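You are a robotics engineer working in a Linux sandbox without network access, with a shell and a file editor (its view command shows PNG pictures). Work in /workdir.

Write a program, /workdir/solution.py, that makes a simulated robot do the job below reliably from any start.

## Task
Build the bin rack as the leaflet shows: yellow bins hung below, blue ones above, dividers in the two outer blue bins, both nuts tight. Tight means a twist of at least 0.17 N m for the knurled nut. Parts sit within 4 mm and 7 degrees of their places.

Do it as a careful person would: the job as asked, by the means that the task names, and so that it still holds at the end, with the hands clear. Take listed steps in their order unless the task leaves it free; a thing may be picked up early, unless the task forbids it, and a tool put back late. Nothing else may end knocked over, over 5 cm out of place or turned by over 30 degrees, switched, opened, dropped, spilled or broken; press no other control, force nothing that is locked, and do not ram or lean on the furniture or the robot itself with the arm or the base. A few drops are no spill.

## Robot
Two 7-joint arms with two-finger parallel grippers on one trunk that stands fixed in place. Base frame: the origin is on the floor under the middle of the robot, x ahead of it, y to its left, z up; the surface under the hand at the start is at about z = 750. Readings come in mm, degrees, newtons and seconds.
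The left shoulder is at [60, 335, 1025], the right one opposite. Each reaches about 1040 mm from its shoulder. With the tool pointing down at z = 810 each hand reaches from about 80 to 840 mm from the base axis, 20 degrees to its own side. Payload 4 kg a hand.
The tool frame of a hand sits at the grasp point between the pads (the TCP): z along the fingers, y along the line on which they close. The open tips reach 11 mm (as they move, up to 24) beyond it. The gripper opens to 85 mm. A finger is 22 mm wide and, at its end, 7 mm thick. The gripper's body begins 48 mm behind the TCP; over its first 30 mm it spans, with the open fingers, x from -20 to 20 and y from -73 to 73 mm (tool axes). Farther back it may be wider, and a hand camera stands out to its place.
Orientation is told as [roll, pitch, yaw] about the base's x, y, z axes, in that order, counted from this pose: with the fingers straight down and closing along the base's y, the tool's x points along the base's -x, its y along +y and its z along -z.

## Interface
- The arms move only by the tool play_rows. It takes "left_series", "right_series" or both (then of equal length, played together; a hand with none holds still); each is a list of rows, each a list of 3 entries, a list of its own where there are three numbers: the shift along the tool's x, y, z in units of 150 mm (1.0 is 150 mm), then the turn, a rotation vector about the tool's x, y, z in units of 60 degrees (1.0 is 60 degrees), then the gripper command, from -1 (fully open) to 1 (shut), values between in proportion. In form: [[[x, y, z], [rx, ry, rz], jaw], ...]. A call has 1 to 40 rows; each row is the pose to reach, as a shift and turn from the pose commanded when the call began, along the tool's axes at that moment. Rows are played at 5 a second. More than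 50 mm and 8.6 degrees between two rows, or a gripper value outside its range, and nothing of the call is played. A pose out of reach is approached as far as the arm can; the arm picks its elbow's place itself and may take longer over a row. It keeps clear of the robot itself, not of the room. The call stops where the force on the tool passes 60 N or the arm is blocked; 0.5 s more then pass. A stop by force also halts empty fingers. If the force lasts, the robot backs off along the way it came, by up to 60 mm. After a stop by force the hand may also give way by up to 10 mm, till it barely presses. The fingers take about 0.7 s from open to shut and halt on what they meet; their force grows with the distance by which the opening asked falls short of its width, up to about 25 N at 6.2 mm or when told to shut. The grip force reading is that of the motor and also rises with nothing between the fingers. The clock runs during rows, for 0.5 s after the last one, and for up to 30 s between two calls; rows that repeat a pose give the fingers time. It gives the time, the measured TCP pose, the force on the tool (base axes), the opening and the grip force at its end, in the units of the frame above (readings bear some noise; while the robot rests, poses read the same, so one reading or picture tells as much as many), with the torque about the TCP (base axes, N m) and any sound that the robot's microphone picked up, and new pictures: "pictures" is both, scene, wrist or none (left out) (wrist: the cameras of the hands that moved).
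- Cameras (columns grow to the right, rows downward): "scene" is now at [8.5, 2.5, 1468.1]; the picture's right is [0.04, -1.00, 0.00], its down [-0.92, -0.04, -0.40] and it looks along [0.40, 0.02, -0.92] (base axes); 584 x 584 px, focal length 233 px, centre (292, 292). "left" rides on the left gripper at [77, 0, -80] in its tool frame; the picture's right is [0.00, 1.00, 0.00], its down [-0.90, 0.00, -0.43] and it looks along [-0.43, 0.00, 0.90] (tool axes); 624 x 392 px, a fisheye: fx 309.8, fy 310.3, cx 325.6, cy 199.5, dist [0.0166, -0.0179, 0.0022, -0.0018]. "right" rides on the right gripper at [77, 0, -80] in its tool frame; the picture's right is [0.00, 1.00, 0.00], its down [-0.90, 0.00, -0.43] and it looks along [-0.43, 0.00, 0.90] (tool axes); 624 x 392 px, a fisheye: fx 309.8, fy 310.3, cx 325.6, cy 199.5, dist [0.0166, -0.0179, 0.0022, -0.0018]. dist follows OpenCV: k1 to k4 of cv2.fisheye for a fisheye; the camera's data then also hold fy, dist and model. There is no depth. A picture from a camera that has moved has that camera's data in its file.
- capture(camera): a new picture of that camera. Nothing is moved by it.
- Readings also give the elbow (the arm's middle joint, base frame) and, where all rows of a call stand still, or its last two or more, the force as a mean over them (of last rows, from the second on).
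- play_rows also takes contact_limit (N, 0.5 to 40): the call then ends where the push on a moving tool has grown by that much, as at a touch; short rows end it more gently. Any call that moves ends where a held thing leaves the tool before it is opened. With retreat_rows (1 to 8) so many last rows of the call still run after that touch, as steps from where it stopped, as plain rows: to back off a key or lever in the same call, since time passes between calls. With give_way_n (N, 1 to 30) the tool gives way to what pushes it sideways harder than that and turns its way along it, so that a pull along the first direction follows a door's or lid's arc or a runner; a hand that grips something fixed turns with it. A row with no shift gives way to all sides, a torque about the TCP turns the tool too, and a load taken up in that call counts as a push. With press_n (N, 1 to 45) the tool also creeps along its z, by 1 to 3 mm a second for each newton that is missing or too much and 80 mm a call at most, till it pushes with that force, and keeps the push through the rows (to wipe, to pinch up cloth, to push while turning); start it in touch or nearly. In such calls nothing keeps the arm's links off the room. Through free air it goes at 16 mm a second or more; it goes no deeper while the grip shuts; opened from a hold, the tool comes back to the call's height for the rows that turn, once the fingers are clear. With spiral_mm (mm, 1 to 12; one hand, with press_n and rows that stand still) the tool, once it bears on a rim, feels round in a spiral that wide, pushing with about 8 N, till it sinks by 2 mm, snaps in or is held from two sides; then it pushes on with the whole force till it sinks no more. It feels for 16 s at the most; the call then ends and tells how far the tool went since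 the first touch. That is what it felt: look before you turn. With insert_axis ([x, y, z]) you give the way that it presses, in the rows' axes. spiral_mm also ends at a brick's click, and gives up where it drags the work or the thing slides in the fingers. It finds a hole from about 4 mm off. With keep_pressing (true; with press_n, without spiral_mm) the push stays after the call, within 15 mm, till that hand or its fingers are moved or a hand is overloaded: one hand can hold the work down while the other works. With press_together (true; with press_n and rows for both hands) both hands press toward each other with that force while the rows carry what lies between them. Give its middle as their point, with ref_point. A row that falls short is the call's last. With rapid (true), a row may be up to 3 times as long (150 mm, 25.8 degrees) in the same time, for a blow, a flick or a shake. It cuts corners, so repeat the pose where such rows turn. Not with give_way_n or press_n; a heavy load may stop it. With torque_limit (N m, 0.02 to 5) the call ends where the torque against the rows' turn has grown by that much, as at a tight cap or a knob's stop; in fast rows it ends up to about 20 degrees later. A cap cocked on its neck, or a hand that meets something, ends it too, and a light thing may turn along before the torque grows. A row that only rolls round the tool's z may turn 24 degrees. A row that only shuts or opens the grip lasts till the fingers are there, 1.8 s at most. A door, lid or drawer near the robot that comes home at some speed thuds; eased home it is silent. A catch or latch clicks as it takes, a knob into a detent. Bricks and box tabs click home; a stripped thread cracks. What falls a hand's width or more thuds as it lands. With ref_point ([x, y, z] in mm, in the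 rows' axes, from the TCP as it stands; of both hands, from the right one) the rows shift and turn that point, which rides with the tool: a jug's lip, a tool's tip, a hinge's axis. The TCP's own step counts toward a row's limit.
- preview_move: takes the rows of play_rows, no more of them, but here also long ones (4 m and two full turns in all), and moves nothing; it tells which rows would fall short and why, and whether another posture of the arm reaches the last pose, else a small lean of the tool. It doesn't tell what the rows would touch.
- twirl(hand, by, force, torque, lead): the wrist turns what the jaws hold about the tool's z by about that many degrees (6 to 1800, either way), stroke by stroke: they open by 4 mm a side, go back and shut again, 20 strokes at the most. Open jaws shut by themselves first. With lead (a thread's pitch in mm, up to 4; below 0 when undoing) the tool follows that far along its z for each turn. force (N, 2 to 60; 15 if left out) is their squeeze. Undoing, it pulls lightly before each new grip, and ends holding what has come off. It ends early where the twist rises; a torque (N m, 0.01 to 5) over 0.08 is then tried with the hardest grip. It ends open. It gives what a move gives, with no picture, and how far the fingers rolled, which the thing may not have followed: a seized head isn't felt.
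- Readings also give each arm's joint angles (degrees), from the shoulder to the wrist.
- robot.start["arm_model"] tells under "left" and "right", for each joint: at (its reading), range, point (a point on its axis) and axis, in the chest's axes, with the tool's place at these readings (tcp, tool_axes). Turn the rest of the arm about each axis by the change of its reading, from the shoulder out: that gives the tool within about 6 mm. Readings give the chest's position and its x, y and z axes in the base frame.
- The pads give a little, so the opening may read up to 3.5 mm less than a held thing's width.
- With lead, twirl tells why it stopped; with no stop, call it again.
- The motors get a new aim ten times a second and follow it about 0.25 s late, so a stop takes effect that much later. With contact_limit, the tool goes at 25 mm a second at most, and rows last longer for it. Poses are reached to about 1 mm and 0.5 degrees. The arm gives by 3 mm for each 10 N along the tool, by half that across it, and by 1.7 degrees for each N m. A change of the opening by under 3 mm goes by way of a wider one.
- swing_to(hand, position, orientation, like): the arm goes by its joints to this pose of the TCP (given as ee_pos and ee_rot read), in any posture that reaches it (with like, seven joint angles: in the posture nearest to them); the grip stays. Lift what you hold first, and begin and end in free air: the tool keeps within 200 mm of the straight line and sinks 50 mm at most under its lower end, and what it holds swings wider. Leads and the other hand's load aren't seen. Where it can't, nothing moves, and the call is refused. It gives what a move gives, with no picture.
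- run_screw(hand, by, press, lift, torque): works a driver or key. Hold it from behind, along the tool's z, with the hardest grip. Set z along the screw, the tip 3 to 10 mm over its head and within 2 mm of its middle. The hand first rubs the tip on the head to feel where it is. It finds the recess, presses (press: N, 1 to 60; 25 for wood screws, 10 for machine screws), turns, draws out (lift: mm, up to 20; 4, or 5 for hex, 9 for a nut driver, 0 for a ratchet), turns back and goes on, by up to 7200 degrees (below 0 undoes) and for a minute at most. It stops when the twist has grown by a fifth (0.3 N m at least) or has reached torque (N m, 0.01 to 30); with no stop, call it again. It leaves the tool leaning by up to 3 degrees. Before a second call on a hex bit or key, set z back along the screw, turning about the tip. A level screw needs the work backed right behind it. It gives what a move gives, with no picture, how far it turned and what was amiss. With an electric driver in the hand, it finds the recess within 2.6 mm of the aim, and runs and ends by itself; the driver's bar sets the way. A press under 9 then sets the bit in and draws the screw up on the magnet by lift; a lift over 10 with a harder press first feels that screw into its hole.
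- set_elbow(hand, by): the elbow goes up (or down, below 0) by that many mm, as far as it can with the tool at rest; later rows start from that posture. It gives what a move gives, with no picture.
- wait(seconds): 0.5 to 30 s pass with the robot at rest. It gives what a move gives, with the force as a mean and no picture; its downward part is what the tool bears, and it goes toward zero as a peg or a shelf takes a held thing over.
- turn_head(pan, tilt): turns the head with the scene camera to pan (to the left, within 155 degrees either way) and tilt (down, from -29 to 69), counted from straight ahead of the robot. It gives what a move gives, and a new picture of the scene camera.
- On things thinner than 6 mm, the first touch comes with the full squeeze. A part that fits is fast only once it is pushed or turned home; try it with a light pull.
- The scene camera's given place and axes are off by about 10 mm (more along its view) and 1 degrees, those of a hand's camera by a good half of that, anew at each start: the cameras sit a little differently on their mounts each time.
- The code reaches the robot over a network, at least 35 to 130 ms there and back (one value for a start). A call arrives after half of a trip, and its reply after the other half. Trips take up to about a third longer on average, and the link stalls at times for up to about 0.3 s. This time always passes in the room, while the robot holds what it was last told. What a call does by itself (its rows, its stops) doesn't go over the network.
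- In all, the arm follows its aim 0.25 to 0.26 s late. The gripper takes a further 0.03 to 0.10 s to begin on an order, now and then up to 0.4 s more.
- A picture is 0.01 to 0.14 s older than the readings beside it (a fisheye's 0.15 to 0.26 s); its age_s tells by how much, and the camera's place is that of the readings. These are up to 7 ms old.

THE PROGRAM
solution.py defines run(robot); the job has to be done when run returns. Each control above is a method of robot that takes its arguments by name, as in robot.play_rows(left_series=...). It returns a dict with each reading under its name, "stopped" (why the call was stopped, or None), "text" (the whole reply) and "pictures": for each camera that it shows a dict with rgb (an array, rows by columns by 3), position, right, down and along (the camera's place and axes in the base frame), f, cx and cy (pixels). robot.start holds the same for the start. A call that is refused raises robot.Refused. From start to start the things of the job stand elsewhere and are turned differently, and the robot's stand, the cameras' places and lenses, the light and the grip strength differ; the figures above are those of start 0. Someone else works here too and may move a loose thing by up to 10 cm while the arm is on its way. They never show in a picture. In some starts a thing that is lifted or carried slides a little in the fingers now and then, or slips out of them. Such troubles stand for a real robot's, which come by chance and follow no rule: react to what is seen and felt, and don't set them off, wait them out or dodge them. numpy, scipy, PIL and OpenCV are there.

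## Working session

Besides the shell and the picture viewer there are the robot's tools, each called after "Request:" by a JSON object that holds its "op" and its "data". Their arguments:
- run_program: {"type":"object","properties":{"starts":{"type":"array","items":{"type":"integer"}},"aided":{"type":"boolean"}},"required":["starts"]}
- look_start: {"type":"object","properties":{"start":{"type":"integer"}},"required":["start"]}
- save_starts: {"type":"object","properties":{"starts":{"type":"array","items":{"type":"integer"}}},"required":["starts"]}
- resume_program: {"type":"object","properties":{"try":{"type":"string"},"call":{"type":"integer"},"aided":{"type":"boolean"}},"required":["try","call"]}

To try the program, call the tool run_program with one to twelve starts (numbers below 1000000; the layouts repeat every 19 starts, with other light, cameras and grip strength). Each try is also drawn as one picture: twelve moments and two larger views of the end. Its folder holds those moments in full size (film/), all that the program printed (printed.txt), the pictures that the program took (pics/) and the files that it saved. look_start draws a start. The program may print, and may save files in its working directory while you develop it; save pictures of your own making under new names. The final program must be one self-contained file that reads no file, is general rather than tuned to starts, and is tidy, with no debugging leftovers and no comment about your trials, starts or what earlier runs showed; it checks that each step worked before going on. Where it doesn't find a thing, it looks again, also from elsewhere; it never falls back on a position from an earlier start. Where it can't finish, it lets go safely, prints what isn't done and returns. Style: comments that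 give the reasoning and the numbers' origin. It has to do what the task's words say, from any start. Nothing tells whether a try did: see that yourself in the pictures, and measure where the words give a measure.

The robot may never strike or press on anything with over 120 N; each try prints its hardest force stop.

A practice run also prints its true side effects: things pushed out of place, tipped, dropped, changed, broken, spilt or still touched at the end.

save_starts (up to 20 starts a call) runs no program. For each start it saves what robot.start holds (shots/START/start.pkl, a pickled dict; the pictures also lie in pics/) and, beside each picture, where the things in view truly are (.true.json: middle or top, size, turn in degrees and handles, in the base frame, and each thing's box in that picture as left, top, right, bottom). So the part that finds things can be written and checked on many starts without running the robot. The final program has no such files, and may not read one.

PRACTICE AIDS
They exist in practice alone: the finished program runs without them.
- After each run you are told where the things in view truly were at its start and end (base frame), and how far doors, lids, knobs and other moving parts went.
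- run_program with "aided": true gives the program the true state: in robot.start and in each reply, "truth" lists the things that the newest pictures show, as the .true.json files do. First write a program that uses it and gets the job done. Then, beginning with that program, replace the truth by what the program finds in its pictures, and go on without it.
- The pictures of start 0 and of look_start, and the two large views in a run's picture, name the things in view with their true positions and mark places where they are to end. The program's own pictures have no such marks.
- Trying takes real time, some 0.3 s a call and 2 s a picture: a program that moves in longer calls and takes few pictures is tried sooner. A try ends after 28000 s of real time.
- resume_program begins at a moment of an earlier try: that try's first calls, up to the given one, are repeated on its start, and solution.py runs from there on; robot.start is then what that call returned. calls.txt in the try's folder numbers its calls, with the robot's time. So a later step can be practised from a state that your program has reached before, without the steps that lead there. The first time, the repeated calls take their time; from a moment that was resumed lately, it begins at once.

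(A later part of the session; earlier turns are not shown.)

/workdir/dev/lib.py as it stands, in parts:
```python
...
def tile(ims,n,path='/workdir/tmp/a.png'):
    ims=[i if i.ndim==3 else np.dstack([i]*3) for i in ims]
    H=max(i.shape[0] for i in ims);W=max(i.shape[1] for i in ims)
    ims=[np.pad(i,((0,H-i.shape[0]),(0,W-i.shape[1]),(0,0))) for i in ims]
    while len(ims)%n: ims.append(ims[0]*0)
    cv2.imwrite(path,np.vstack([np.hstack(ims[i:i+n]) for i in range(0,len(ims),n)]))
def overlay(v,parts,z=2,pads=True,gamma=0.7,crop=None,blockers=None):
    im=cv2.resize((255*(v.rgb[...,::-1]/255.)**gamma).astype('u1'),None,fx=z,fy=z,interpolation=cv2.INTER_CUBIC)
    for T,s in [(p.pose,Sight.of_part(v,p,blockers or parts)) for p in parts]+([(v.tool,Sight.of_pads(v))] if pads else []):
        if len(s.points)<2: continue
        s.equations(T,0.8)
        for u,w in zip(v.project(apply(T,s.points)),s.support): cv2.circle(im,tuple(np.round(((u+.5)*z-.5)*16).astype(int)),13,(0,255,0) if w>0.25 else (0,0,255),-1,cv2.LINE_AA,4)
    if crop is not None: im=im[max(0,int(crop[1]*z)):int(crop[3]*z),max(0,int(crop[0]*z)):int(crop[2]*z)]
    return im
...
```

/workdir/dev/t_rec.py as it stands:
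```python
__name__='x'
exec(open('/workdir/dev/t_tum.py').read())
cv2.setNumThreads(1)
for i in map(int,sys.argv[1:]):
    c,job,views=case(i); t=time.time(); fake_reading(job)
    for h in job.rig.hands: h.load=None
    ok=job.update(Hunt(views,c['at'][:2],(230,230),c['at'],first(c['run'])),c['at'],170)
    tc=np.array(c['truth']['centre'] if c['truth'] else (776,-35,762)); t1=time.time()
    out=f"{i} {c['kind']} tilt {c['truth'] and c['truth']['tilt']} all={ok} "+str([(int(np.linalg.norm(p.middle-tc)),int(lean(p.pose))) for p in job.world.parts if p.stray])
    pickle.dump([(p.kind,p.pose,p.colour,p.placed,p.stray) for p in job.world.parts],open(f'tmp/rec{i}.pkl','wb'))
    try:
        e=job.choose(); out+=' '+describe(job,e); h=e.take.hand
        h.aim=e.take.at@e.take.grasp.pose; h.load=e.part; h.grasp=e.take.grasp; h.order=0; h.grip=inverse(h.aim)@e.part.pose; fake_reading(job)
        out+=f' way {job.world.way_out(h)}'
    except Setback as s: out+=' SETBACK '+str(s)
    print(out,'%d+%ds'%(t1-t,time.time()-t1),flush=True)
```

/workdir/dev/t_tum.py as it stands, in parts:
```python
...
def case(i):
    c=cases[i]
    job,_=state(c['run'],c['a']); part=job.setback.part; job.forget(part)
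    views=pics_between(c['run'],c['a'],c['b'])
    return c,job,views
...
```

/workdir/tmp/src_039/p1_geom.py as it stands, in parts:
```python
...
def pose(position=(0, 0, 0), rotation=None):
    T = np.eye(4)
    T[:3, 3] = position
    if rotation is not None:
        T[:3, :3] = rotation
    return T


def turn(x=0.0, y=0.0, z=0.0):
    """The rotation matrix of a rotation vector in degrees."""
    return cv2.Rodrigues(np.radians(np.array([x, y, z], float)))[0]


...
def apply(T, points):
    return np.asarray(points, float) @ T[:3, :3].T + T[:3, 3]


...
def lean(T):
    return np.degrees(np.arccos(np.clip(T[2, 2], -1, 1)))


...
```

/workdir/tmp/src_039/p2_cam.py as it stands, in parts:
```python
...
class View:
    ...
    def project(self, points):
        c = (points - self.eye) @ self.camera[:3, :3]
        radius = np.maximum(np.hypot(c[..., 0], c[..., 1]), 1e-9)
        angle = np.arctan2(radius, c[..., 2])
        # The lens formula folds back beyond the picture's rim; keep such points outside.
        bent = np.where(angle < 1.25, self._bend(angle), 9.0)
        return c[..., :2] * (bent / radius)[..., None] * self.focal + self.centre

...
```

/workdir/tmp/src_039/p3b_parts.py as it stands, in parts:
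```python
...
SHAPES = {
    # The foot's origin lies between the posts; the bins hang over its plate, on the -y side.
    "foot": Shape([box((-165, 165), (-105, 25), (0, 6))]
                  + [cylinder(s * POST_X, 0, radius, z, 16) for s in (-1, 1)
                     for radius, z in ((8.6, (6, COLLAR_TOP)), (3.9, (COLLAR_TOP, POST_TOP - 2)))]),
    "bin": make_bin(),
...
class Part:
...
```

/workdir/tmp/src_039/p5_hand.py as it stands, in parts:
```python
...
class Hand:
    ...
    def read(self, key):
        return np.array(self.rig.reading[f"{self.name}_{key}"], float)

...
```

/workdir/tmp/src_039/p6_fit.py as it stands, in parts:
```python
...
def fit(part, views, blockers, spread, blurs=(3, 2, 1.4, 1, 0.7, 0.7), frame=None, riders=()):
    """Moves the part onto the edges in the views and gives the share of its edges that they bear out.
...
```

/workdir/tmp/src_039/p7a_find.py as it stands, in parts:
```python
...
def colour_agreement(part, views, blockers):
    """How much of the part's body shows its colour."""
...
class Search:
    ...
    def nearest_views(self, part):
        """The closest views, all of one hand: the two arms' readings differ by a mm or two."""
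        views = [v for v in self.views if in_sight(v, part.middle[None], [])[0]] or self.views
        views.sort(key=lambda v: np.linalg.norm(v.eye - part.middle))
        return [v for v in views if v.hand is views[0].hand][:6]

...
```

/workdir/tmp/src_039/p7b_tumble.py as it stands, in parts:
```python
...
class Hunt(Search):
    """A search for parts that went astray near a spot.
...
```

```bash
cd /workdir; sed -n '/#852 .*STANCE/,$p' runs/038_start45/dev.txt | grep -v '^~' | grep -v "play_rows {" | cut -c1-175 | head -60; grep -v '^~' runs/038_start41/dev.txt | sed -n '/#507 /,/#623 /p' | grep -v "play_rows {" | cut -c1-150 | head -60
```

```text
#852 t2151 STANCE right 24.49 6 55 10
#854 t2154 refit foot [561.4 -59.3 750.2] d [0.27 0.05 0. 0. 0. 0.14] 0.63 seen 758 o212
#854 t2154 NUT nut [710.5 -38.1 904.9] d [-0.55 -0.3 0.18 0. 0. 0. ] 0.83 seen 42 o213
#857 t2164 swing None e [0. 0.2 -0.2 0.1 0.1 -0.3] F [0.4 -0. -2. ] M [-0.04 0.01 -0.01] w 24.8
#859 t2169 refit foot [561.9 -59.3 750.2] d [-0.42 0.07 0. 0. 0. -0.01] 0.60 seen 638 o214
#859 t2169 NUT nut [711.2 -37.8 904.5] d [-0.82 -0.52 -0.06 0. 0. 0. ] 0.77 seen 44 o215
#862 t2179 swing None e [-0.3 0.6 0.3 -0.2 -0.1 -0.1] F [-1.9 3.3 -1.3] M [-0.03 -0.03 -0.01] w 24.4
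#864 t2183 refit foot [562. -59.2 750.2] d [-0.18 -0. 0. 0. 0. 0.08] 0.59 seen 631 o216
#864 t2183 NUT nut [711.3 -37.7 904.1] d [-0.81 -0.43 -0.05 0. 0. 0. ] 0.75 seen 44 o217
#867 t2193 swing None e [0.9 1.2 -0. 0.2 0.1 0.2] F [-0.1 4.7 -1. ] M [0.15 -0.05 -0.01] w 24.8
#869 t2198 refit foot [561.7 -59.4 750.2] d [0.37 0.13 0. 0. 0. 0. ] 0.60 seen 628 o218
#869 t2198 NUT nut [711. -37.9 903.7] d [-0.79 -0.37 0.02 0. 0. 0. ] 0.75 seen 44 o219
#872 t2207 swing None e [0.2 0.7 -0.3 0.1 -0.2 0.3] F [-0.2 2.8 -0.2] M [0.02 -0.02 -0.02] w 24.9
#874 t2212 refit foot [561.8 -59.2 750.2] d [-0.18 -0.23 0. 0. 0. 0.02] 0.59 seen 627 o220
#874 t2212 NUT nut [711.1 -37.6 903.3] d [-0.83 -0.4 -0.03 0. 0. 0. ] 0.78 seen 44 o221
#877 t2222 swing None e [0. 0.9 -0.4 -0.2 -0. -0.1] F [-1.3 4.6 -1. ] M [-0.01 0.01 0.05] w 24.3
#879 t2226 refit foot [561.8 -59.4 750.2] d [0.05 0.26 0. 0. 0. -0.05] 0.60 seen 626 o222
#879 t2226 NUT nut [711.1 -38. 903. ] d [-0.82 -0.43 0.05 0. 0. 0. ] 0.75 seen 44 o223
#882 t2236 swing None e [-0. 0.6 -0.2 0.1 -0.3 0.1] F [-3.5 5.6 -3.5] M [0.15 -0.03 0. ] w 24.8
#884 t2241 refit foot [561.9 -59.1 750.2] d [-0.12 -0.28 0. 0. 0. -0. ] 0.58 seen 621 o224
#884 t2241 NUT nut [711.2 -37.7 902.6] d [-0.78 -0.45 0. 0. 0. 0. ] 0.76 seen 44 o225
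#887 t2251 swing None e [0.5 0.8 -0.1 0. 0.1 0.2] F [-0.6 5.5 -1.6] M [0.15 0. 0.02] w 24.7
#889 t2255 refit foot [561.7 -59.1 750.2] d [0.18 -0.08 0. 0. 0. 0.02] 0.60 seen 625 o226
#889 t2255 NUT nut [711. -37.6 902.1] d [-0.81 -0.4 -0.09 0. 0. 0. ] 0.76 seen 44 o227
#892 t2265 swing None e [0.5 0.7 -0.3 0.2 0.1 -0.1] F [-0.4 3.2 -2.1] M [0.01 -0.03 0.01] w 24.5
#894 t2270 refit foot [562. -59.4 750.2] d [-0.19 0.34 0. 0. 0. -0.02] 0.61 seen 613 o228
#894 t2270 NUT nut [711.1 -38. 901.8] d [-0.69 -0.42 0.03 0. 0. 0. ] 0.74 seen 44 o229
#897 t2279 swing None e [-0.2 0.5 0.2 0. -0.2 0.1] F [-2.2 4.8 -0.4] M [-0.03 -0.02 0.01] w 25.0
#899 t2284 refit foot [561.8 -59.3 750.2] d [0.11 -0.06 0. 0. 0. 0. ] 0.59 seen 621 o230
#899 t2284 NUT nut [711. -37.8 901.3] d [-0.71 -0.47 -0.09 0. 0. 0. ] 0.81 seen 44 o231
#902 t2294 swing None e [0.1 0.5 0.1 0.2 0.1 -0.1] F [-0.6 1.1 0.7] M [-0. 0.04 -0. ] w 25.0
#904 t2298 refit foot [562.1 -59.2 750.2] d [-0.28 -0.15 0. 0. 0. -0.03] 0.60 seen 619 o232
#904 t2298 NUT nut [711.3 -37.7 900.8] d [-0.79 -0.46 -0.11 0. 0. 0. ] 0.79 seen 44 o233
#907 t2308 swing None e [0.1 0.7 -0.2 0.1 -0.1 0.3] F [-0.9 4. 0.8] M [0.03 -0.02 -0.01] w 24.3
#909 t2313 refit foot [562. -59.2 750.2] d [0.05 0.03 0. 0. 0. 0.09] 0.61 seen 618 o234
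#909 t2313 NUT nut [711. -37.7 900.5] d [-0.52 -0.31 0.07 0. 0. 0. ] 0.79 seen 44 o235
#912 t2323 swing None e [0.1 0.6 -0.1 0.1 -0.2 -0.1] F [-1.8 4.6 -0.3] M [0.07 -0. 0. ] w 24.6
#914 t2327 refit foot [561.9 -59.1 750.2] d [0.12 -0.08 0. 0. 0. -0.03] 0.61 seen 613 o236
#914 t2327 NUT nut [711. -37.7 900.2] d [-0.65 -0.34 0.07 0. 0. 0. ] 0.80 seen 44 o237
#917 t2337 swing None e [0.1 0.8 -0.5 0.3 0.2 0.1] F [1.7 2.5 -3.2] M [0.04 -0.03 -0.01] w 24.8
#919 t2341 refit foot [562. -59.4 750.2] d [-0.08 0.26 0. 0. 0. 0.01] 0.59 seen 614 o238
#919 t2341 NUT nut [711.2 -37.9 899.8] d [-0.66 -0.34 0.05 0. 0. 0. ] 0.81 seen 44 o239
#922 t2351 swing None e [0. 1. -0.2 0.1 -0.4 0.2] F [-4. 4.8 -0.1] M [0.15 -0.08 0.04] w 24.4
#924 t2356 refit foot [562. -59.1 750.2] d [0.03 -0.25 0. 0. 0. -0.05] 0.62 seen 610 o240
#924 t2356 NUT nut [711. -37.9 899.5] d [-0.57 -0.32 0.04 0. 0. 0. ] 0.78 seen 44 o241
#927 t2366 swing None e [0.4 0.8 0.4 0. 0.1 0.1] F [-0.6 3.4 0.2] M [0.1 -0. -0. ] w 24.7
#929 t2370 refit foot [562.1 -59.2 750.2] d [-0.14 0.08 0. 0. 0. 0.04] 0.60 seen 613 o242
#929 t2370 NUT nut [711.3 -37.7 899.1] d [-0.7 -0.4 -0. 0. 0. 0. ] 0.82 seen 44 o243
#932 t2380 swing None e [0.2 0.8 0. 0.1 0.2 0. ] F [-0.5 2.9 -0.5] M [0.02 0.01 0.01] w 24.8
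#934 t2384 refit foot [562. -59.4 750.2] d [0.11 0.22 0. 0. 0. -0.01] 0.60 seen 609 o244
#934 t2384 NUT nut [711.2 -38. 898.8] d [-0.68 -0.37 0.06 0. 0. 0. ] 0.78 seen 44 o245
#937 t2394 swing None e [0.3 0.5 -0.8 0. -0.3 0.1] F [-0.3 1.3 -2.1] M [0.23 -0.1 0.09] w 24.4
#939 t2398 refit foot [562. -59.4 750.2] d [0.03 -0.03 0. 0. 0. 0.06] 0.59 seen 607 o246
#939 t2398 NUT nut [711.1 -37.9 898.3] d [-0.64 -0.35 -0.08 0. 0. 0. ] 0.80 seen 44 o247
#942 t2408 swing None e [-0.1 0.5 0.3 -0.1 -0.1 0.3] F [-3.3 3.9 -1.9] M [0.13 -0.03 0.03] w 24.7
#944 t2413 refit foot [562.2 -59.1 750.2] d [-0.21 -0.3 0. 0. 0. -0.06] 0.60 seen 609 o248
#944 t2413 NUT nut [711.3 -37.6 897.8] d [-0.69 -0.4 -0.09 0. 0. 0. ] 0.82 seen 44 o249
#947 t2423 swing None e [0.6 1. 0.1 0.1 0.1 0.2] F [-0.2 3. -0.6] M [0.06 -0.01 -0.01] w 24.7
#949 t2428 refit foot [562.2 -59.4 750.2] d [0.04 0.28 0. 0. 0. -0.02] 0.60 seen 604 o250
#949 t2428 NUT nut [711.2 -38.1 897.4] d [-0.56 -0.31 -0.08 0. 0. 0. ] 0.79 seen 44 o251
#507 t1118 shut 46.80 46.40 e [0.1 -0.4 -0.2 -0.1 0.1 -0. ] F [-0.6 -0.6 -0.1] M [0.01 -0.01 0.01] w 46.8
#508 t1121 HANDOVER left [420. 90. 890.] [-0.43 -0.75 -0.5 ]
#513 t1139 grip divider [415. 79.9 850. ] d [0. 1.23 -15.32 2.65 -0. -0. ] 0.60 seen 79 o123
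#513 t1139 refit divider [416.3 79.2 850.2] d [1.46 0.07 0.14 0.09 -0.3 0.08] 0.63 seen 77 o124
#514 t1142 refit divider [415.9 80.6 851.2] d [-1.05 1.31 0.7 1.73 -0.08 0.72] 0.39 seen 151 o125
#514 t1142 SETBACK the divider is not where it was
SNAP 514
#516 t1146 PLAN divider [411 73 873] L46/78>R3/0->STATION[589 0 840]=7.1
#516 t1146 HANDOVER left [520. 90. 950.] [-0. -0.71 -0.71]
#522 t1161 grip divider [519.8 85.6 911.8] d [-0. -0.52 5.03 -2.04 0. -0. ] 0.37 seen 58 o126
#522 t1161 refit divider [520.7 88. 907.4] d [0.93 -0.92 0.02 -2.77 0.17 1.14] 0.33 seen 54 o127
#522 t1161 SETBACK the divider is not where it was
SNAP 522
#522 t1161 PLAN divider [520 76 927] L46/78>R3/0=8.4
#522 t1161 HANDOVER left [520. 90. 950.] [-0. -0.71 -0.71]
#528 t1176 grip divider [519.7 86.2 909.4] d [0. -1.35 2.66 -2.6 0. -0. ] 0.46 seen 76 o128
#528 t1176 refit divider [519.7 85.8 910. ] d [-0.05 -0.07 0.76 -0.46 0.04 0.66] 0.43 seen 72 o129
#529 t1178 refit divider [519.4 86.9 910.4] d [-0.25 1.22 -0.22 1.38 0.52 -0.56] 0.38 seen 118 o130
#531 t1183 shut 3.40 2.80 e [-0.9 -0.6 0.3 0.1 -0.1 -0.6] F [-1.8 -0.9 -0.1] M [0.08 -0.08 -0.4 ] w 3.4
#537 t1195 refit foot [597.1 -51. 750.3] d [2.19 -1.81 1.11 0. 0. -0.51] 0.61 seen 710 o131
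#537 t1195 refit blue bin [629.5 51.1 839. ] d [0.26 0.04 -0.01 0.1 0.17 -0.17] 0.78 seen 173 o132
#537 t1195 NO LOOKOUT
SNAP 537
#561 t1233 SETBACK nothing bears the divider
SNAP 561
#562 t1237 PLAN divider [624 54 912] R3/0=0.9
#564 t1240 refit foot [596.8 -51.3 749.6] d [0.39 -0.07 -0.7 0. 0. -0.15] 0.70 seen 656 o133
#564 t1240 refit blue bin [507.6 -111.7 839. ] d [0.21 0.32 -0.38 0.47 -0.17 -0.03] 0.77 seen 178 o134
#566 t1248 lookout 3.31 [380.23 -109.22 1034.4 ] [0.68 0. -0.73]
SNAP 567
#568 t1249 refit foot [599.8 -49.9 748.2] d [-2.86 1.58 -1.43 0. 0. 0.13] 0.64 seen 1882 o135
#568 t1249 grip divider [503.6 -110.8 904. ] d [2.06 -0. -2.09 0. -1.83 -0. ] 0.48 seen 66 o136
#570 t1252 refit foot [599.7 -49.9 748.2] d [-2.89 1.55 -1.36 0. 0. 0.14] 0.64 seen 1851 o137
#570 t1252 grip divider [504. -109.6 890.3] d [0.14 -0. 4.27 -0. -0.03 0. ] 0.41 seen 66 o138
#593 t1289 SETBACK nothing bears the divider
SNAP 593
#594 t1292 PLAN divider [501 -109 912] R3/2=0.9
#596 t1294 refit foot [596.8 -51.7 749.8] d [0.33 0.27 0.21 0. 0. -0.09] 0.68 seen 655 o139
#596 t1294 refit blue bin [507.5 -112.3 838.9] d [0.28 0.17 -0.23 0.26 0.17 0.1 ] 0.76 seen 168 o140
#598 t1295 lookout 2.73 [379.4 -107.81 1030.65] [0.68 0. -0.73]
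SNAP 599
#600 t1296 refit foot [599.7 -50.1 748.4] d [-2.96 1.35 -1.4 0. 0. 0.22] 0.64 seen 1879 o141
#600 t1296 grip divider [503.1 -108.1 905.7] d [0.35 0. 2.14 -0. 1.34 0. ] 0.60 seen 67 o142
#602 t1300 refit foot [599.6 -50.1 748.4] d [-2.94 1.32 -1.39 0. 0. 0.22] 0.63 seen 1859 o143
#602 t1300 grip divider [502.6 -108.8 896.1] d [-0.38 0. 10.09 -0. 1. -0. ] 0.79 seen 45 o144
#620 t1329 leg -1.02 [0. -0.59 0. ] None [-0.3 1.2 4.2] [-0.01 -0.03 0.03] [1.9 1.9]
#623 t1334 refit foot [599.7 -50. 748.5] d [-3.11 1.31 -1.37 0. 0. 0.19] 0.64 seen 1885 o145
```

```bash
cd /workdir; sed -n '/#949 .*NUT/,$p' runs/038_start45/dev.txt | grep -v '^~' | grep -v -E "play_rows \{|refit foot" | cut -c1-195 | head -36; cat tmp/foot.txt | tail -4; export OMP_NUM_THREADS=1; python dev/mkset.py 038; cat src/p4_arm.py
```

```text
#949 t2428 NUT nut [711.2 -38.1 897.4] d [-0.56 -0.31 -0.08 0. 0. 0. ] 0.79 seen 44 o251
#952 t2437 swing STOP 17 : the torque grew by the amount asked; the command e [0. 0. 0. 0. 0. 0.] F [0. 0.4 0.3] M [0. -0.07 -0.01] w 24.4
#954 t2441 NUT nut [710.9 -37.8 897.1] d [-0.53 -0.37 0.03 0. 0. 0. ] 0.76 seen 44 o253
  #956 twirl {'hand': 'right', 'by': 30, 'force': 60, 'torque': 0.28400000000000003, 'lead': 1.25} | fingers rolled: 1.0 / strokes: 2 / stopped: the twist at the wrist rose to the torque asked fo
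#958 t2458 NUT nut [711.2 -38.3 897. ] d [-0.59 -0.37 -0.12 0. 0. 0. ] 0.82 seen 44 o255
  #960 twirl {'hand': 'right', 'by': 30, 'force': 60, 'torque': 0.28400000000000003, 'lead': 1.25} | fingers rolled: 10.0 / strokes: 2 / stopped: the twist at the wrist rose to the torque asked f
#962 t2475 NUT nut [710.9 -37.5 896.9] d [-0.42 -0.34 -0.08 0. 0. 0. ] 0.79 seen 44 o257
#963 t2478 NUT END 2 1.10
#975 t2502 review rail 0.75 200.13 1.44 0.28
#975 t2502 review yellow bin 0.76 301.85 0.58 1.15
#975 t2502 review yellow bin 0.72 321.10 0.95 1.16
#975 t2502 review yellow bin 0.82 260.20 1.61 0.88
#975 t2502 review yellow bin 0.80 250.68 2.09 1.39
#975 t2502 review sleeve 0.89 21.40 0.48 0.42
#975 t2502 review sleeve 0.87 34.80 0.51 0.15
#975 t2502 review rail 0.82 277.54 0.34 0.06
#975 t2502 review blue bin 0.69 829.84 0.61 2.08
#975 t2502 review blue bin 0.72 1091.21 0.38 1.62
#975 t2502 review blue bin 0.73 1111.15 0.42 1.59
#975 t2502 review blue bin 0.72 976.71 0.90 1.72
#975 t2502 review divider 0.84 261.25 1.53 0.68
#975 t2502 review divider 0.81 297.47 1.56 0.19
#975 t2502 review sign 0.67 1942.73 0.37 0.26
#975 t2502 review nut 0.83 146.23 1.03 0.27
#975 t2502 review nut 0.76 192.57 1.18 0.24
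038_start45 good [(0, '0.70 0.76')] bad score 0.41 posts 0.25 model off 1.9
038_start46 good [(0, '0.74 0.76')] bad score 0.51 posts 0.27 model off 1.1
038_start49 good [(0, '0.78 0.74')] bad score 0.47 posts 0.30 model off 2.0
038_start54 good [(0, '0.77 0.69')] bad score 0.53 posts 0.28 model off 2.3
42 start39 485 498 divider [604  -9 935] [([633.0, 11.0, 751.0], 90)]
43 start39 569 583 sign [501 -44 956] [([490.0, -234.0, 757.0], 102)]
44 start40 461 472 divider [686 130 939] [([796.0, 186.0, 751.0], 90)]
45 start41 357 372 blue bin [542 -47 910] [([513.0, 51.0, 775.0], 8)]
46 start41 468 482 divider [664 126 951] [([669.0, 152.0, 757.0], 80)]
47 start41 753 768 nut [686  66 955] []
48 start43 23 36 rail [ 486 -120  895] [([482.0, -155.0, 767.0], 90)]
49 start45 393 410 blue bin [590  -9 896] [([590.0, -1.0, 819.0], 26)]
50 start45 480 491 blue bin [651 360 844] [([688.0, 388.0, 778.0], 0)]
51 start45 528 543 blue bin [457 -10 923] [([409.0, 111.0, 770.0], 180)]
52 start45 643 655 divider [627 197 847] [([505.0, 176.0, 758.0], 92)]
53 start46 84 100 yellow bin [595   0 848] [([597.0, 31.0, 778.0], 0)]
54 start46 275 288 sleeve [ 643 -116  956] [([752.0, -207.0, 760.0], 90)]
55 start49 19 32 rail [ 658 -345  832] [([657.0, -345.0, 779.0], 0)]
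56 start49 124 135 yellow bin [577 211 852] [([508.0, 254.0, 778.0], 0)]
57 start49 231 244 sleeve [ 527 -256  878] [([567.0, -377.0, 768.0], 90)]
58 start49 529 544 divider [732  -3 971] [([652.0, 120.0, 759.0], 90)]
59 start49 648 662 divider [668  30 946] [([735.0, 73.0, 773.0], 90)]
60 start54 23 37 rail [573 -76 956] [([599.0, -103.0, 763.0], 90)]
61 start54 164 177 yellow bin [522 146 953] [([558.0, 211.0, 778.0], 0)]
62 start54 328 341 sleeve [ 571 -224  953] [([532.0, -260.0, 764.0], 105)]
63 start54 610 624 divider [650 134 874] [([628.0, -50.0, 751.0], 90)]
64 start55 193 208 sleeve [422 -17 955] [([561.0, -254.0, 760.0], 90)]
65 start75 23 36 rail [565 -34 923] [([586.0, -57.0, 763.0], 90)]
66 start75 471 482 blue bin [600 209 908] [([599.0, 289.0, 778.0], 0)]
67 start75 561 575 divider [639 196 869] [([637.0, 206.0, 782.0], 0)]
68 start75 620 633 sign [ 313 -176  934] [([309.0, -168.0, 753.0], 96)]


# ----------------------------------------------------------------------------
# Arms: a model of their reach
# ----------------------------------------------------------------------------
# Lengths between the joints that robot.start["arm_model"] lists.
UPPER_ARM, FOREARM, WRIST_TO_TCP = 420.8, 314.4, 309.5
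SIDE = {"left": 1.0, "right": -1.0}
DOWN = np.diag([-1.0, 1.0, -1.0])  # the tool's axes at roll, pitch, yaw = 0


def tool_axes(yaw, pitch=0.0, roll=0.0):
    return turn(z=yaw) @ turn(y=pitch) @ turn(x=roll) @ DOWN


def shoulder(hand):
    return np.array([60.0, SIDE[hand] * 335.0, 1025.0])


def arm_points(hand, tools, swivel=10.0):
    """Shoulder, elbow and wrist for a stack of tool poses, the elbow raised and swung out by swivel."""
    root, wrist = shoulder(hand), tools[:, :3, 3] - WRIST_TO_TCP * tools[:, :3, 2]
    length = np.linalg.norm(wrist - root, axis=1, keepdims=True)
    ahead = (wrist - root) / length
    above = unit(UP - ahead * ahead[:, 2:])
    out = np.cos(np.radians(swivel)) * above + SIDE[hand] * np.sin(np.radians(swivel)) * np.cross(above, ahead)
    cosine = np.clip((UPPER_ARM ** 2 + length ** 2 - FOREARM ** 2) / (2 * UPPER_ARM * length), -1, 1 - 1e-9)
    return root, root + UPPER_ARM * (ahead * cosine + out * np.sqrt(1 - cosine ** 2)), wrist


def arms_apart(hand, tools, other, other_tool, other_elbow=None):
    """For each pose, how near the middle lines of the two arms come, from the elbows to the grippers."""
    def spine(name, poses, known_elbow=None):
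        _, elbow, wrist = arm_points(name, poses)
        elbow = elbow if known_elbow is None else known_elbow[None]
        s = np.linspace(0, 1, 7)[None, :, None]
        flange = poses[:, :3, 3] - 100 * poses[:, :3, 2]
        return np.concatenate([a[:, None] + s * (b - a)[:, None] for a, b in ((elbow, wrist), (wrist, flange))], 1)

    apart = spine(hand, tools)[:, :, None] - spine(other, other_tool[None], other_elbow)[0]
    return np.linalg.norm(apart, axis=3).min((1, 2))


def joint_angles(hand, tools):
    """Joint angles for a stack of tool poses, and how many mm of stretch the arm has left."""
    def about(axis, angles):
        return Rotation.from_euler(axis, angles[:, None]).as_matrix()

    side = SIDE[hand]
    root, elbow, wrist = arm_points(hand, tools)
    upper = (elbow - root) / UPPER_ARM
    q1, q2 = np.arctan2(upper[:, 1], upper[:, 0]), np.arccos(np.clip(upper[:, 2], -1, 1))
    R = about("z", q1) @ about("y", q2)
    fore = np.einsum("nji,nj->ni", R, unit(wrist - elbow))
    q3, q4 = np.arctan2(fore[:, 1], fore[:, 0]), np.arccos(np.clip(fore[:, 2], -1, 1))
    W = (R @ about("z", q3) @ about("y", q4)).transpose(0, 2, 1) @ tools[:, :3, :3]
    q5, q6 = np.arctan2(W[:, 1, 2], W[:, 0, 2]), np.arccos(np.clip(W[:, 2, 2], -1, 1))
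    q7 = np.arctan2(-W[:, 2, 1], W[:, 2, 0])
    angles = np.degrees(np.stack([-side * q1, q2, side * q3, q4, side * q5, q6, side * q7], 1))
    return angles, UPPER_ARM + FOREARM - np.linalg.norm(wrist - root, axis=1)


def reach_margin(hand, tools):
    """Degrees that the tightest joint has to spare at each pose (ranges from arm_model).

    The wrist is kept bent and off its side, since rows cannot follow through its singular pose.
    """
    q, stretch = joint_angles(hand, tools)
    return np.min([np.minimum(q[:, 3] - 2, 2.0 * stretch), 145 - q[:, 3], 126 - q[:, 1],
                   150 - np.abs(q[:, 4]), q[:, 5] - 8, 117 - q[:, 5], 175 - np.abs(q[:, 6])], axis=0)


def blend(A, B, shares, long_way=False):
    """Poses between A and B: the tool's axis swings the short way and it rolls either way."""
    def split(R):
        axis = np.cross(-UP, R[:, 2])
        swing = unit(axis) * np.arctan2(np.linalg.norm(axis), -R[2, 2])
        rest = cv2.Rodrigues(-swing)[0] @ R @ DOWN
        return swing, np.arctan2(rest[1, 0], rest[0, 0])

    (swing_a, roll_a), (swing_b, roll_b) = split(A[:3, :3]), split(B[:3, :3])
    roll = (roll_b - roll_a + np.pi) % (2 * np.pi) - np.pi
    if long_way:
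        roll -= np.copysign(2 * np.pi, roll)
    s = np.asarray(shares, float)[:, None]
    poses = np.tile(np.eye(4), (len(s), 1, 1))
    poses[:, :3, :3] = (Rotation.from_rotvec(swing_a + s * (swing_b - swing_a))
                        * Rotation.from_rotvec((roll_a + s * roll) * UP)).as_matrix() @ DOWN
    poses[:, :3, 3] = A[:3, 3] + s * (B[:3, 3] - A[:3, 3])
    return poses


def sweep(hand, A, B, count=24):
    """Poses from A to B, rolling the way on which the last joint does not pass its stop."""
    shares = np.linspace(0, 1, count + 1)
    poses = blend(A, B, shares)
    if np.abs(np.diff(joint_angles(hand, poses)[0][:, 6])).max() > 180:
        poses = blend(A, B, shares, long_way=True)
    return poses
```

```bash
cd /workdir; export OMP_NUM_THREADS=1; (timeout 500 python dev/t_rec.py 54 63 64 > tmp/r1.txt 2>&1; python dev/t_why.py 54 63 >> tmp/r1.txt 2>&1) & 
cat > dev/t_sign.py <<'E'
__name__='x'
exec(open('/workdir/dev/t_tum.py').read())
ims=[]
for i,yaw,tilt in ((43,12,102),(68,9,96)):
    c,job,views=case(i); known=job.world.parts; tc=np.array(c['truth']['centre'],float)
    H=Hunt(views,c['at'][:2],(230,230),c['at'],None); best=None
    for s in (1,-1):
        R=turn(z=yaw)@turn(x=s*tilt); T=pose(tc-R@SHAPES['sign'].middle,R)
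        p=Part('sign',T); vs=H.nearest_views(p)
        sc=fit(p,vs,known,(3,3,3,3,3,3),(4,3,2,1.5,1,0.8)); col=colour_agreement(p,vs,known)
        print(i,s,round(sc,2),round(col,2),p.seen,p.middle,lean(p.pose))
        if not best or sc>best[0]: best=(sc,p,vs)
    sc,p,vs=best
    pickle.dump(p.pose,open(f'tmp/sign{i}.pkl','wb'))
    ims+=[overlay(v,[p],z=1,blockers=known,pads=False) for v in vs[:2]]
    side=1 if p.pose[2,1]>0 else -1
    x,z=np.meshgrid(np.arange(-105,105,0.17),np.arange(55,10,-0.17))
    P=apply(p.pose,np.stack([-side*x,0*x+side*1.7,z],-1))
    for v in vs[:2]:
        im=cv2.remap(v.rgb[...,::-1].copy(),v.project(P).astype('f4'),None,cv2.INTER_CUBIC); ims+=[im[:,:618],im[:,618:]]
tile(ims,2)
E
python dev/t_sign.py; wait; cat tmp/r1.txt
```

```text
43 1 0.33 0.47 1415.2144763947979 [ 492.62 -233.23  755.07] 116.99253849559891
43 -1 0.63 0.6 1495.6815066684585 [ 491.1  -234.14  756.32] 102.05998851882798
68 1 0.22 0.44 2262.3414924210547 [ 312.81 -169.63  748.45] 101.90971717032379
68 -1 0.73 0.46 2218.4697306184535 [ 310.65 -169.73  752.77] 94.8821487328103
54 sleeve tilt 90 all=True [(310, 1), (1, 88)] SETBACK no hand can bring the sleeve to its place 3+2s
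63 divider tilt 90 all=True [(71, 0), (124, 2), (159, 2), (196, 0), (0, 89)] divider [614 145 780] L3/1c0.0=0.5 way [0. 0. 1.] 2+3s
64 sleeve tilt 90 all=True [(7, 93)] sleeve [ 560 -249  754] L20/44c4.5=5.4 way [0. 0. 1.] 6+19s
foot [641.07  30.38 749.94] -89.97466614138115
 in foot frame [-35.2  -35.8   37.09]
yellow bin [605.25  65.56 787.03] lean 1  near: [('foot', 10), ('yellow bin', 12), ('yellow bin', 15), ('rail', -1)] clutter 162
{('left', 'foot'): 12, ('left', 'ok'): 36, ('left', 'reach'): 64, ('left', 'yellow bin'): 190, ('left', 'self/ground'): 4, ('left', 'rail'): 2, ('right', 'reach'): 116, ('right', 'ok'): 38, ('right', 'yellow bin'): 152, ('right', 'self/ground'): 2}
[(np.float64(-0.9), 'yellow bin', 'right', 53.8, 1), (np.float64(-0.9), 'yellow bin', 'right', 53.8, 1), (np.float64(-0.9), 'yellow bin', 'left', 53.8, 1), (np.float64(-0.9), 'yellow bin', 'left', 53.8, 1), (np.float64(-1.4), 'yellow bin', 'right', 53.8, 31)]
 in foot frame [236.68 112.1    9.21]
sleeve [ 753.27 -206.26  759.16] lean 89  near: [('nut', 51)] clutter 27
{('left', 'clutter'): 308, ('left', 'nut'): 64, ('left', 'foot'): 100, ('left', 'reach'): 16, ('right', 'foot'): 124, ('right', 'clutter'): 922, ('right', 'rail'): 54, ('right', 'nut'): 32, ('right', 'self/ground'): 4}
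[(np.float64(1.1), 'clutter', 'right', 19.6, 48), (np.float64(1.1), 'clutter', 'right', 19.6, 48), (np.float64(1.1), 'clutter', 'right', 19.6, 48), (np.float64(1.1), 'clutter', 'right', 19.6, 48), (np.float64(0.8), 'clutter', 'right', 19.6, 48)]
foot [572.   -75.39 747.28] -89.23710119188476
 in foot frame [ 0.   0.  40.8]
rail [572.   -75.39 788.08] lean 0  near: [('foot', -7), ('yellow bin', 0), ('yellow bin', 0), ('blue bin', 29), ('blue bin', 29), ('blue bin', 27), ('blue bin', 27), ('nut', 46), ('nut', 52), ('sleeve', 0), ('rail', 30), ('holder', 29), ('divider', 36), ('yellow bin', 0), ('yellow bin', 0), ('sleeve', 0), ('divider', 28)] clutter 139
{('left', 'blue bin'): 300, ('left', 'rail'): 348, ('left', 'foot'): 32, ('right', 'blue bin'): 492, ('right', 'rail'): 436, ('right', 'foot'): 48}
[(np.float64(-11.2), 'rail', 'right', 3.2, 45), (np.float64(-11.2), 'rail', 'right', 3.2, 45), (np.float64(-11.2), 'rail', 'right', 3.2, 45), (np.float64(-11.2), 'rail', 'right', 3.2, 45), (np.float64(-11.2), 'rail', 'right', 3.2, 45)]
 in foot frame [-101.22  -36.13   37.77]
yellow bin [534.52  25.34 785.04] lean 3  near: [('foot', 11), ('yellow bin', 14), ('blue bin', 12), ('blue bin', 17), ('sleeve', 12), ('rail', 32), ('rail', 0), ('divider', 36)] clutter 209
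{('left', 'foot'): 4, ('left', 'rail'): 8, ('left', 'blue bin'): 232, ('left', 'reach'): 48, ('left', 'yellow bin'): 16, ('right', 'reach'): 64, ('right', 'blue bin'): 224, ('right', 'rail'): 4, ('right', 'yellow bin'): 16}
[(np.float64(-1.9), 'yellow bin', 'right', 53.8, 48), (np.float64(-1.9), 'yellow bin', 'right', 53.8, 48), (np.float64(-1.9), 'yellow bin', 'left', 53.8, 48), (np.float64(-1.9), 'yellow bin', 'left', 53.8, 48), (np.float64(-2.3), 'yellow bin', 'right', 53.8, 48)]
 in foot frame [101.37 -35.92  37.54]
yellow bin [ 537.43 -177.23  784.81] lean 3  near: [('foot', 10), ('yellow bin', 13), ('blue bin', 12), ('blue bin', 16), ('rail', 32), ('rail', 0), ('sleeve', 12)] clutter 172
{('left', 'blue bin'): 160, ('left', 'rail'): 12, ('left', 'reach'): 124, ('left', 'yellow bin'): 12, ('right', 'blue bin'): 232, ('right', 'rail'): 19, ('right', 'foot'): 8, ('right', 'reach'): 40, ('right', 'clutter'): 3, ('right', 'sleeve'): 2, ('right', 'yellow bin'): 4}
[(np.float64(-2.3), 'yellow bin', 'left', 53.8, 48), (np.float64(-2.3), 'yellow bin', 'left', 53.8, 48), (np.float64(-2.4), 'yellow bin', 'right', 53.8, 33), (np.float64(-2.4), 'yellow bin', 'right', 53.8, 33), (np.float64(-2.4), 'yellow bin', 'left', 53.8, 33)]
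 in foot frame [150.     0.    73.85]
sleeve [ 574.   -225.38  821.13] lean 0  near: [('foot', -6), ('blue bin', 11), ('nut', 48), ('rail', 0), ('rail', 0), ('yellow bin', 12)] clutter 136
{('left', 'blue bin'): 1058, ('left', 'rail'): 62, ('left', 'reach'): 52, ('right', 'blue bin'): 559, ('right', 'rail'): 122, ('right', 'ok'): 329, ('right', 'foot'): 318}
[(np.float64(1.2), 'rail', 'right', 19.6, 30), (np.float64(1.2), 'rail', 'right', 19.6, 30), (np.float64(1.2), 'rail', 'right', 19.6, 30), (np.float64(1.2), 'rail', 'right', 19.6, 30), (np.float64(1.2), 'rail', 'right', 19.6, 30)]
 in foot frame [-25.48  56.17   3.69]
divider [627.83 -49.17 750.97] lean 89  near: [('foot', 6), ('yellow bin', 32), ('yellow bin', 31), ('rail', 28), ('yellow bin', 36)] clutter 92
{('left', 'blue bin'): 140, ('left', 'clutter'): 12, ('left', 'rail'): 48, ('left', 'reach'): 144, ('right', 'blue bin'): 188, ('right', 'clutter'): 20, ('right', 'rail'): 32, ('right', 'reach'): 104}
[(np.float64(1.0), 'blue bin', 'right', 46.4, 1), (np.float64(1.0), 'blue bin', 'right', 46.4, 1), (np.float64(1.0), 'blue bin', 'right', 46.4, 1), (np.float64(1.0), 'blue bin', 'right', 46.4, 1), (np.float64(1.0), 'blue bin', 'left', 46.4, 1)]
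```

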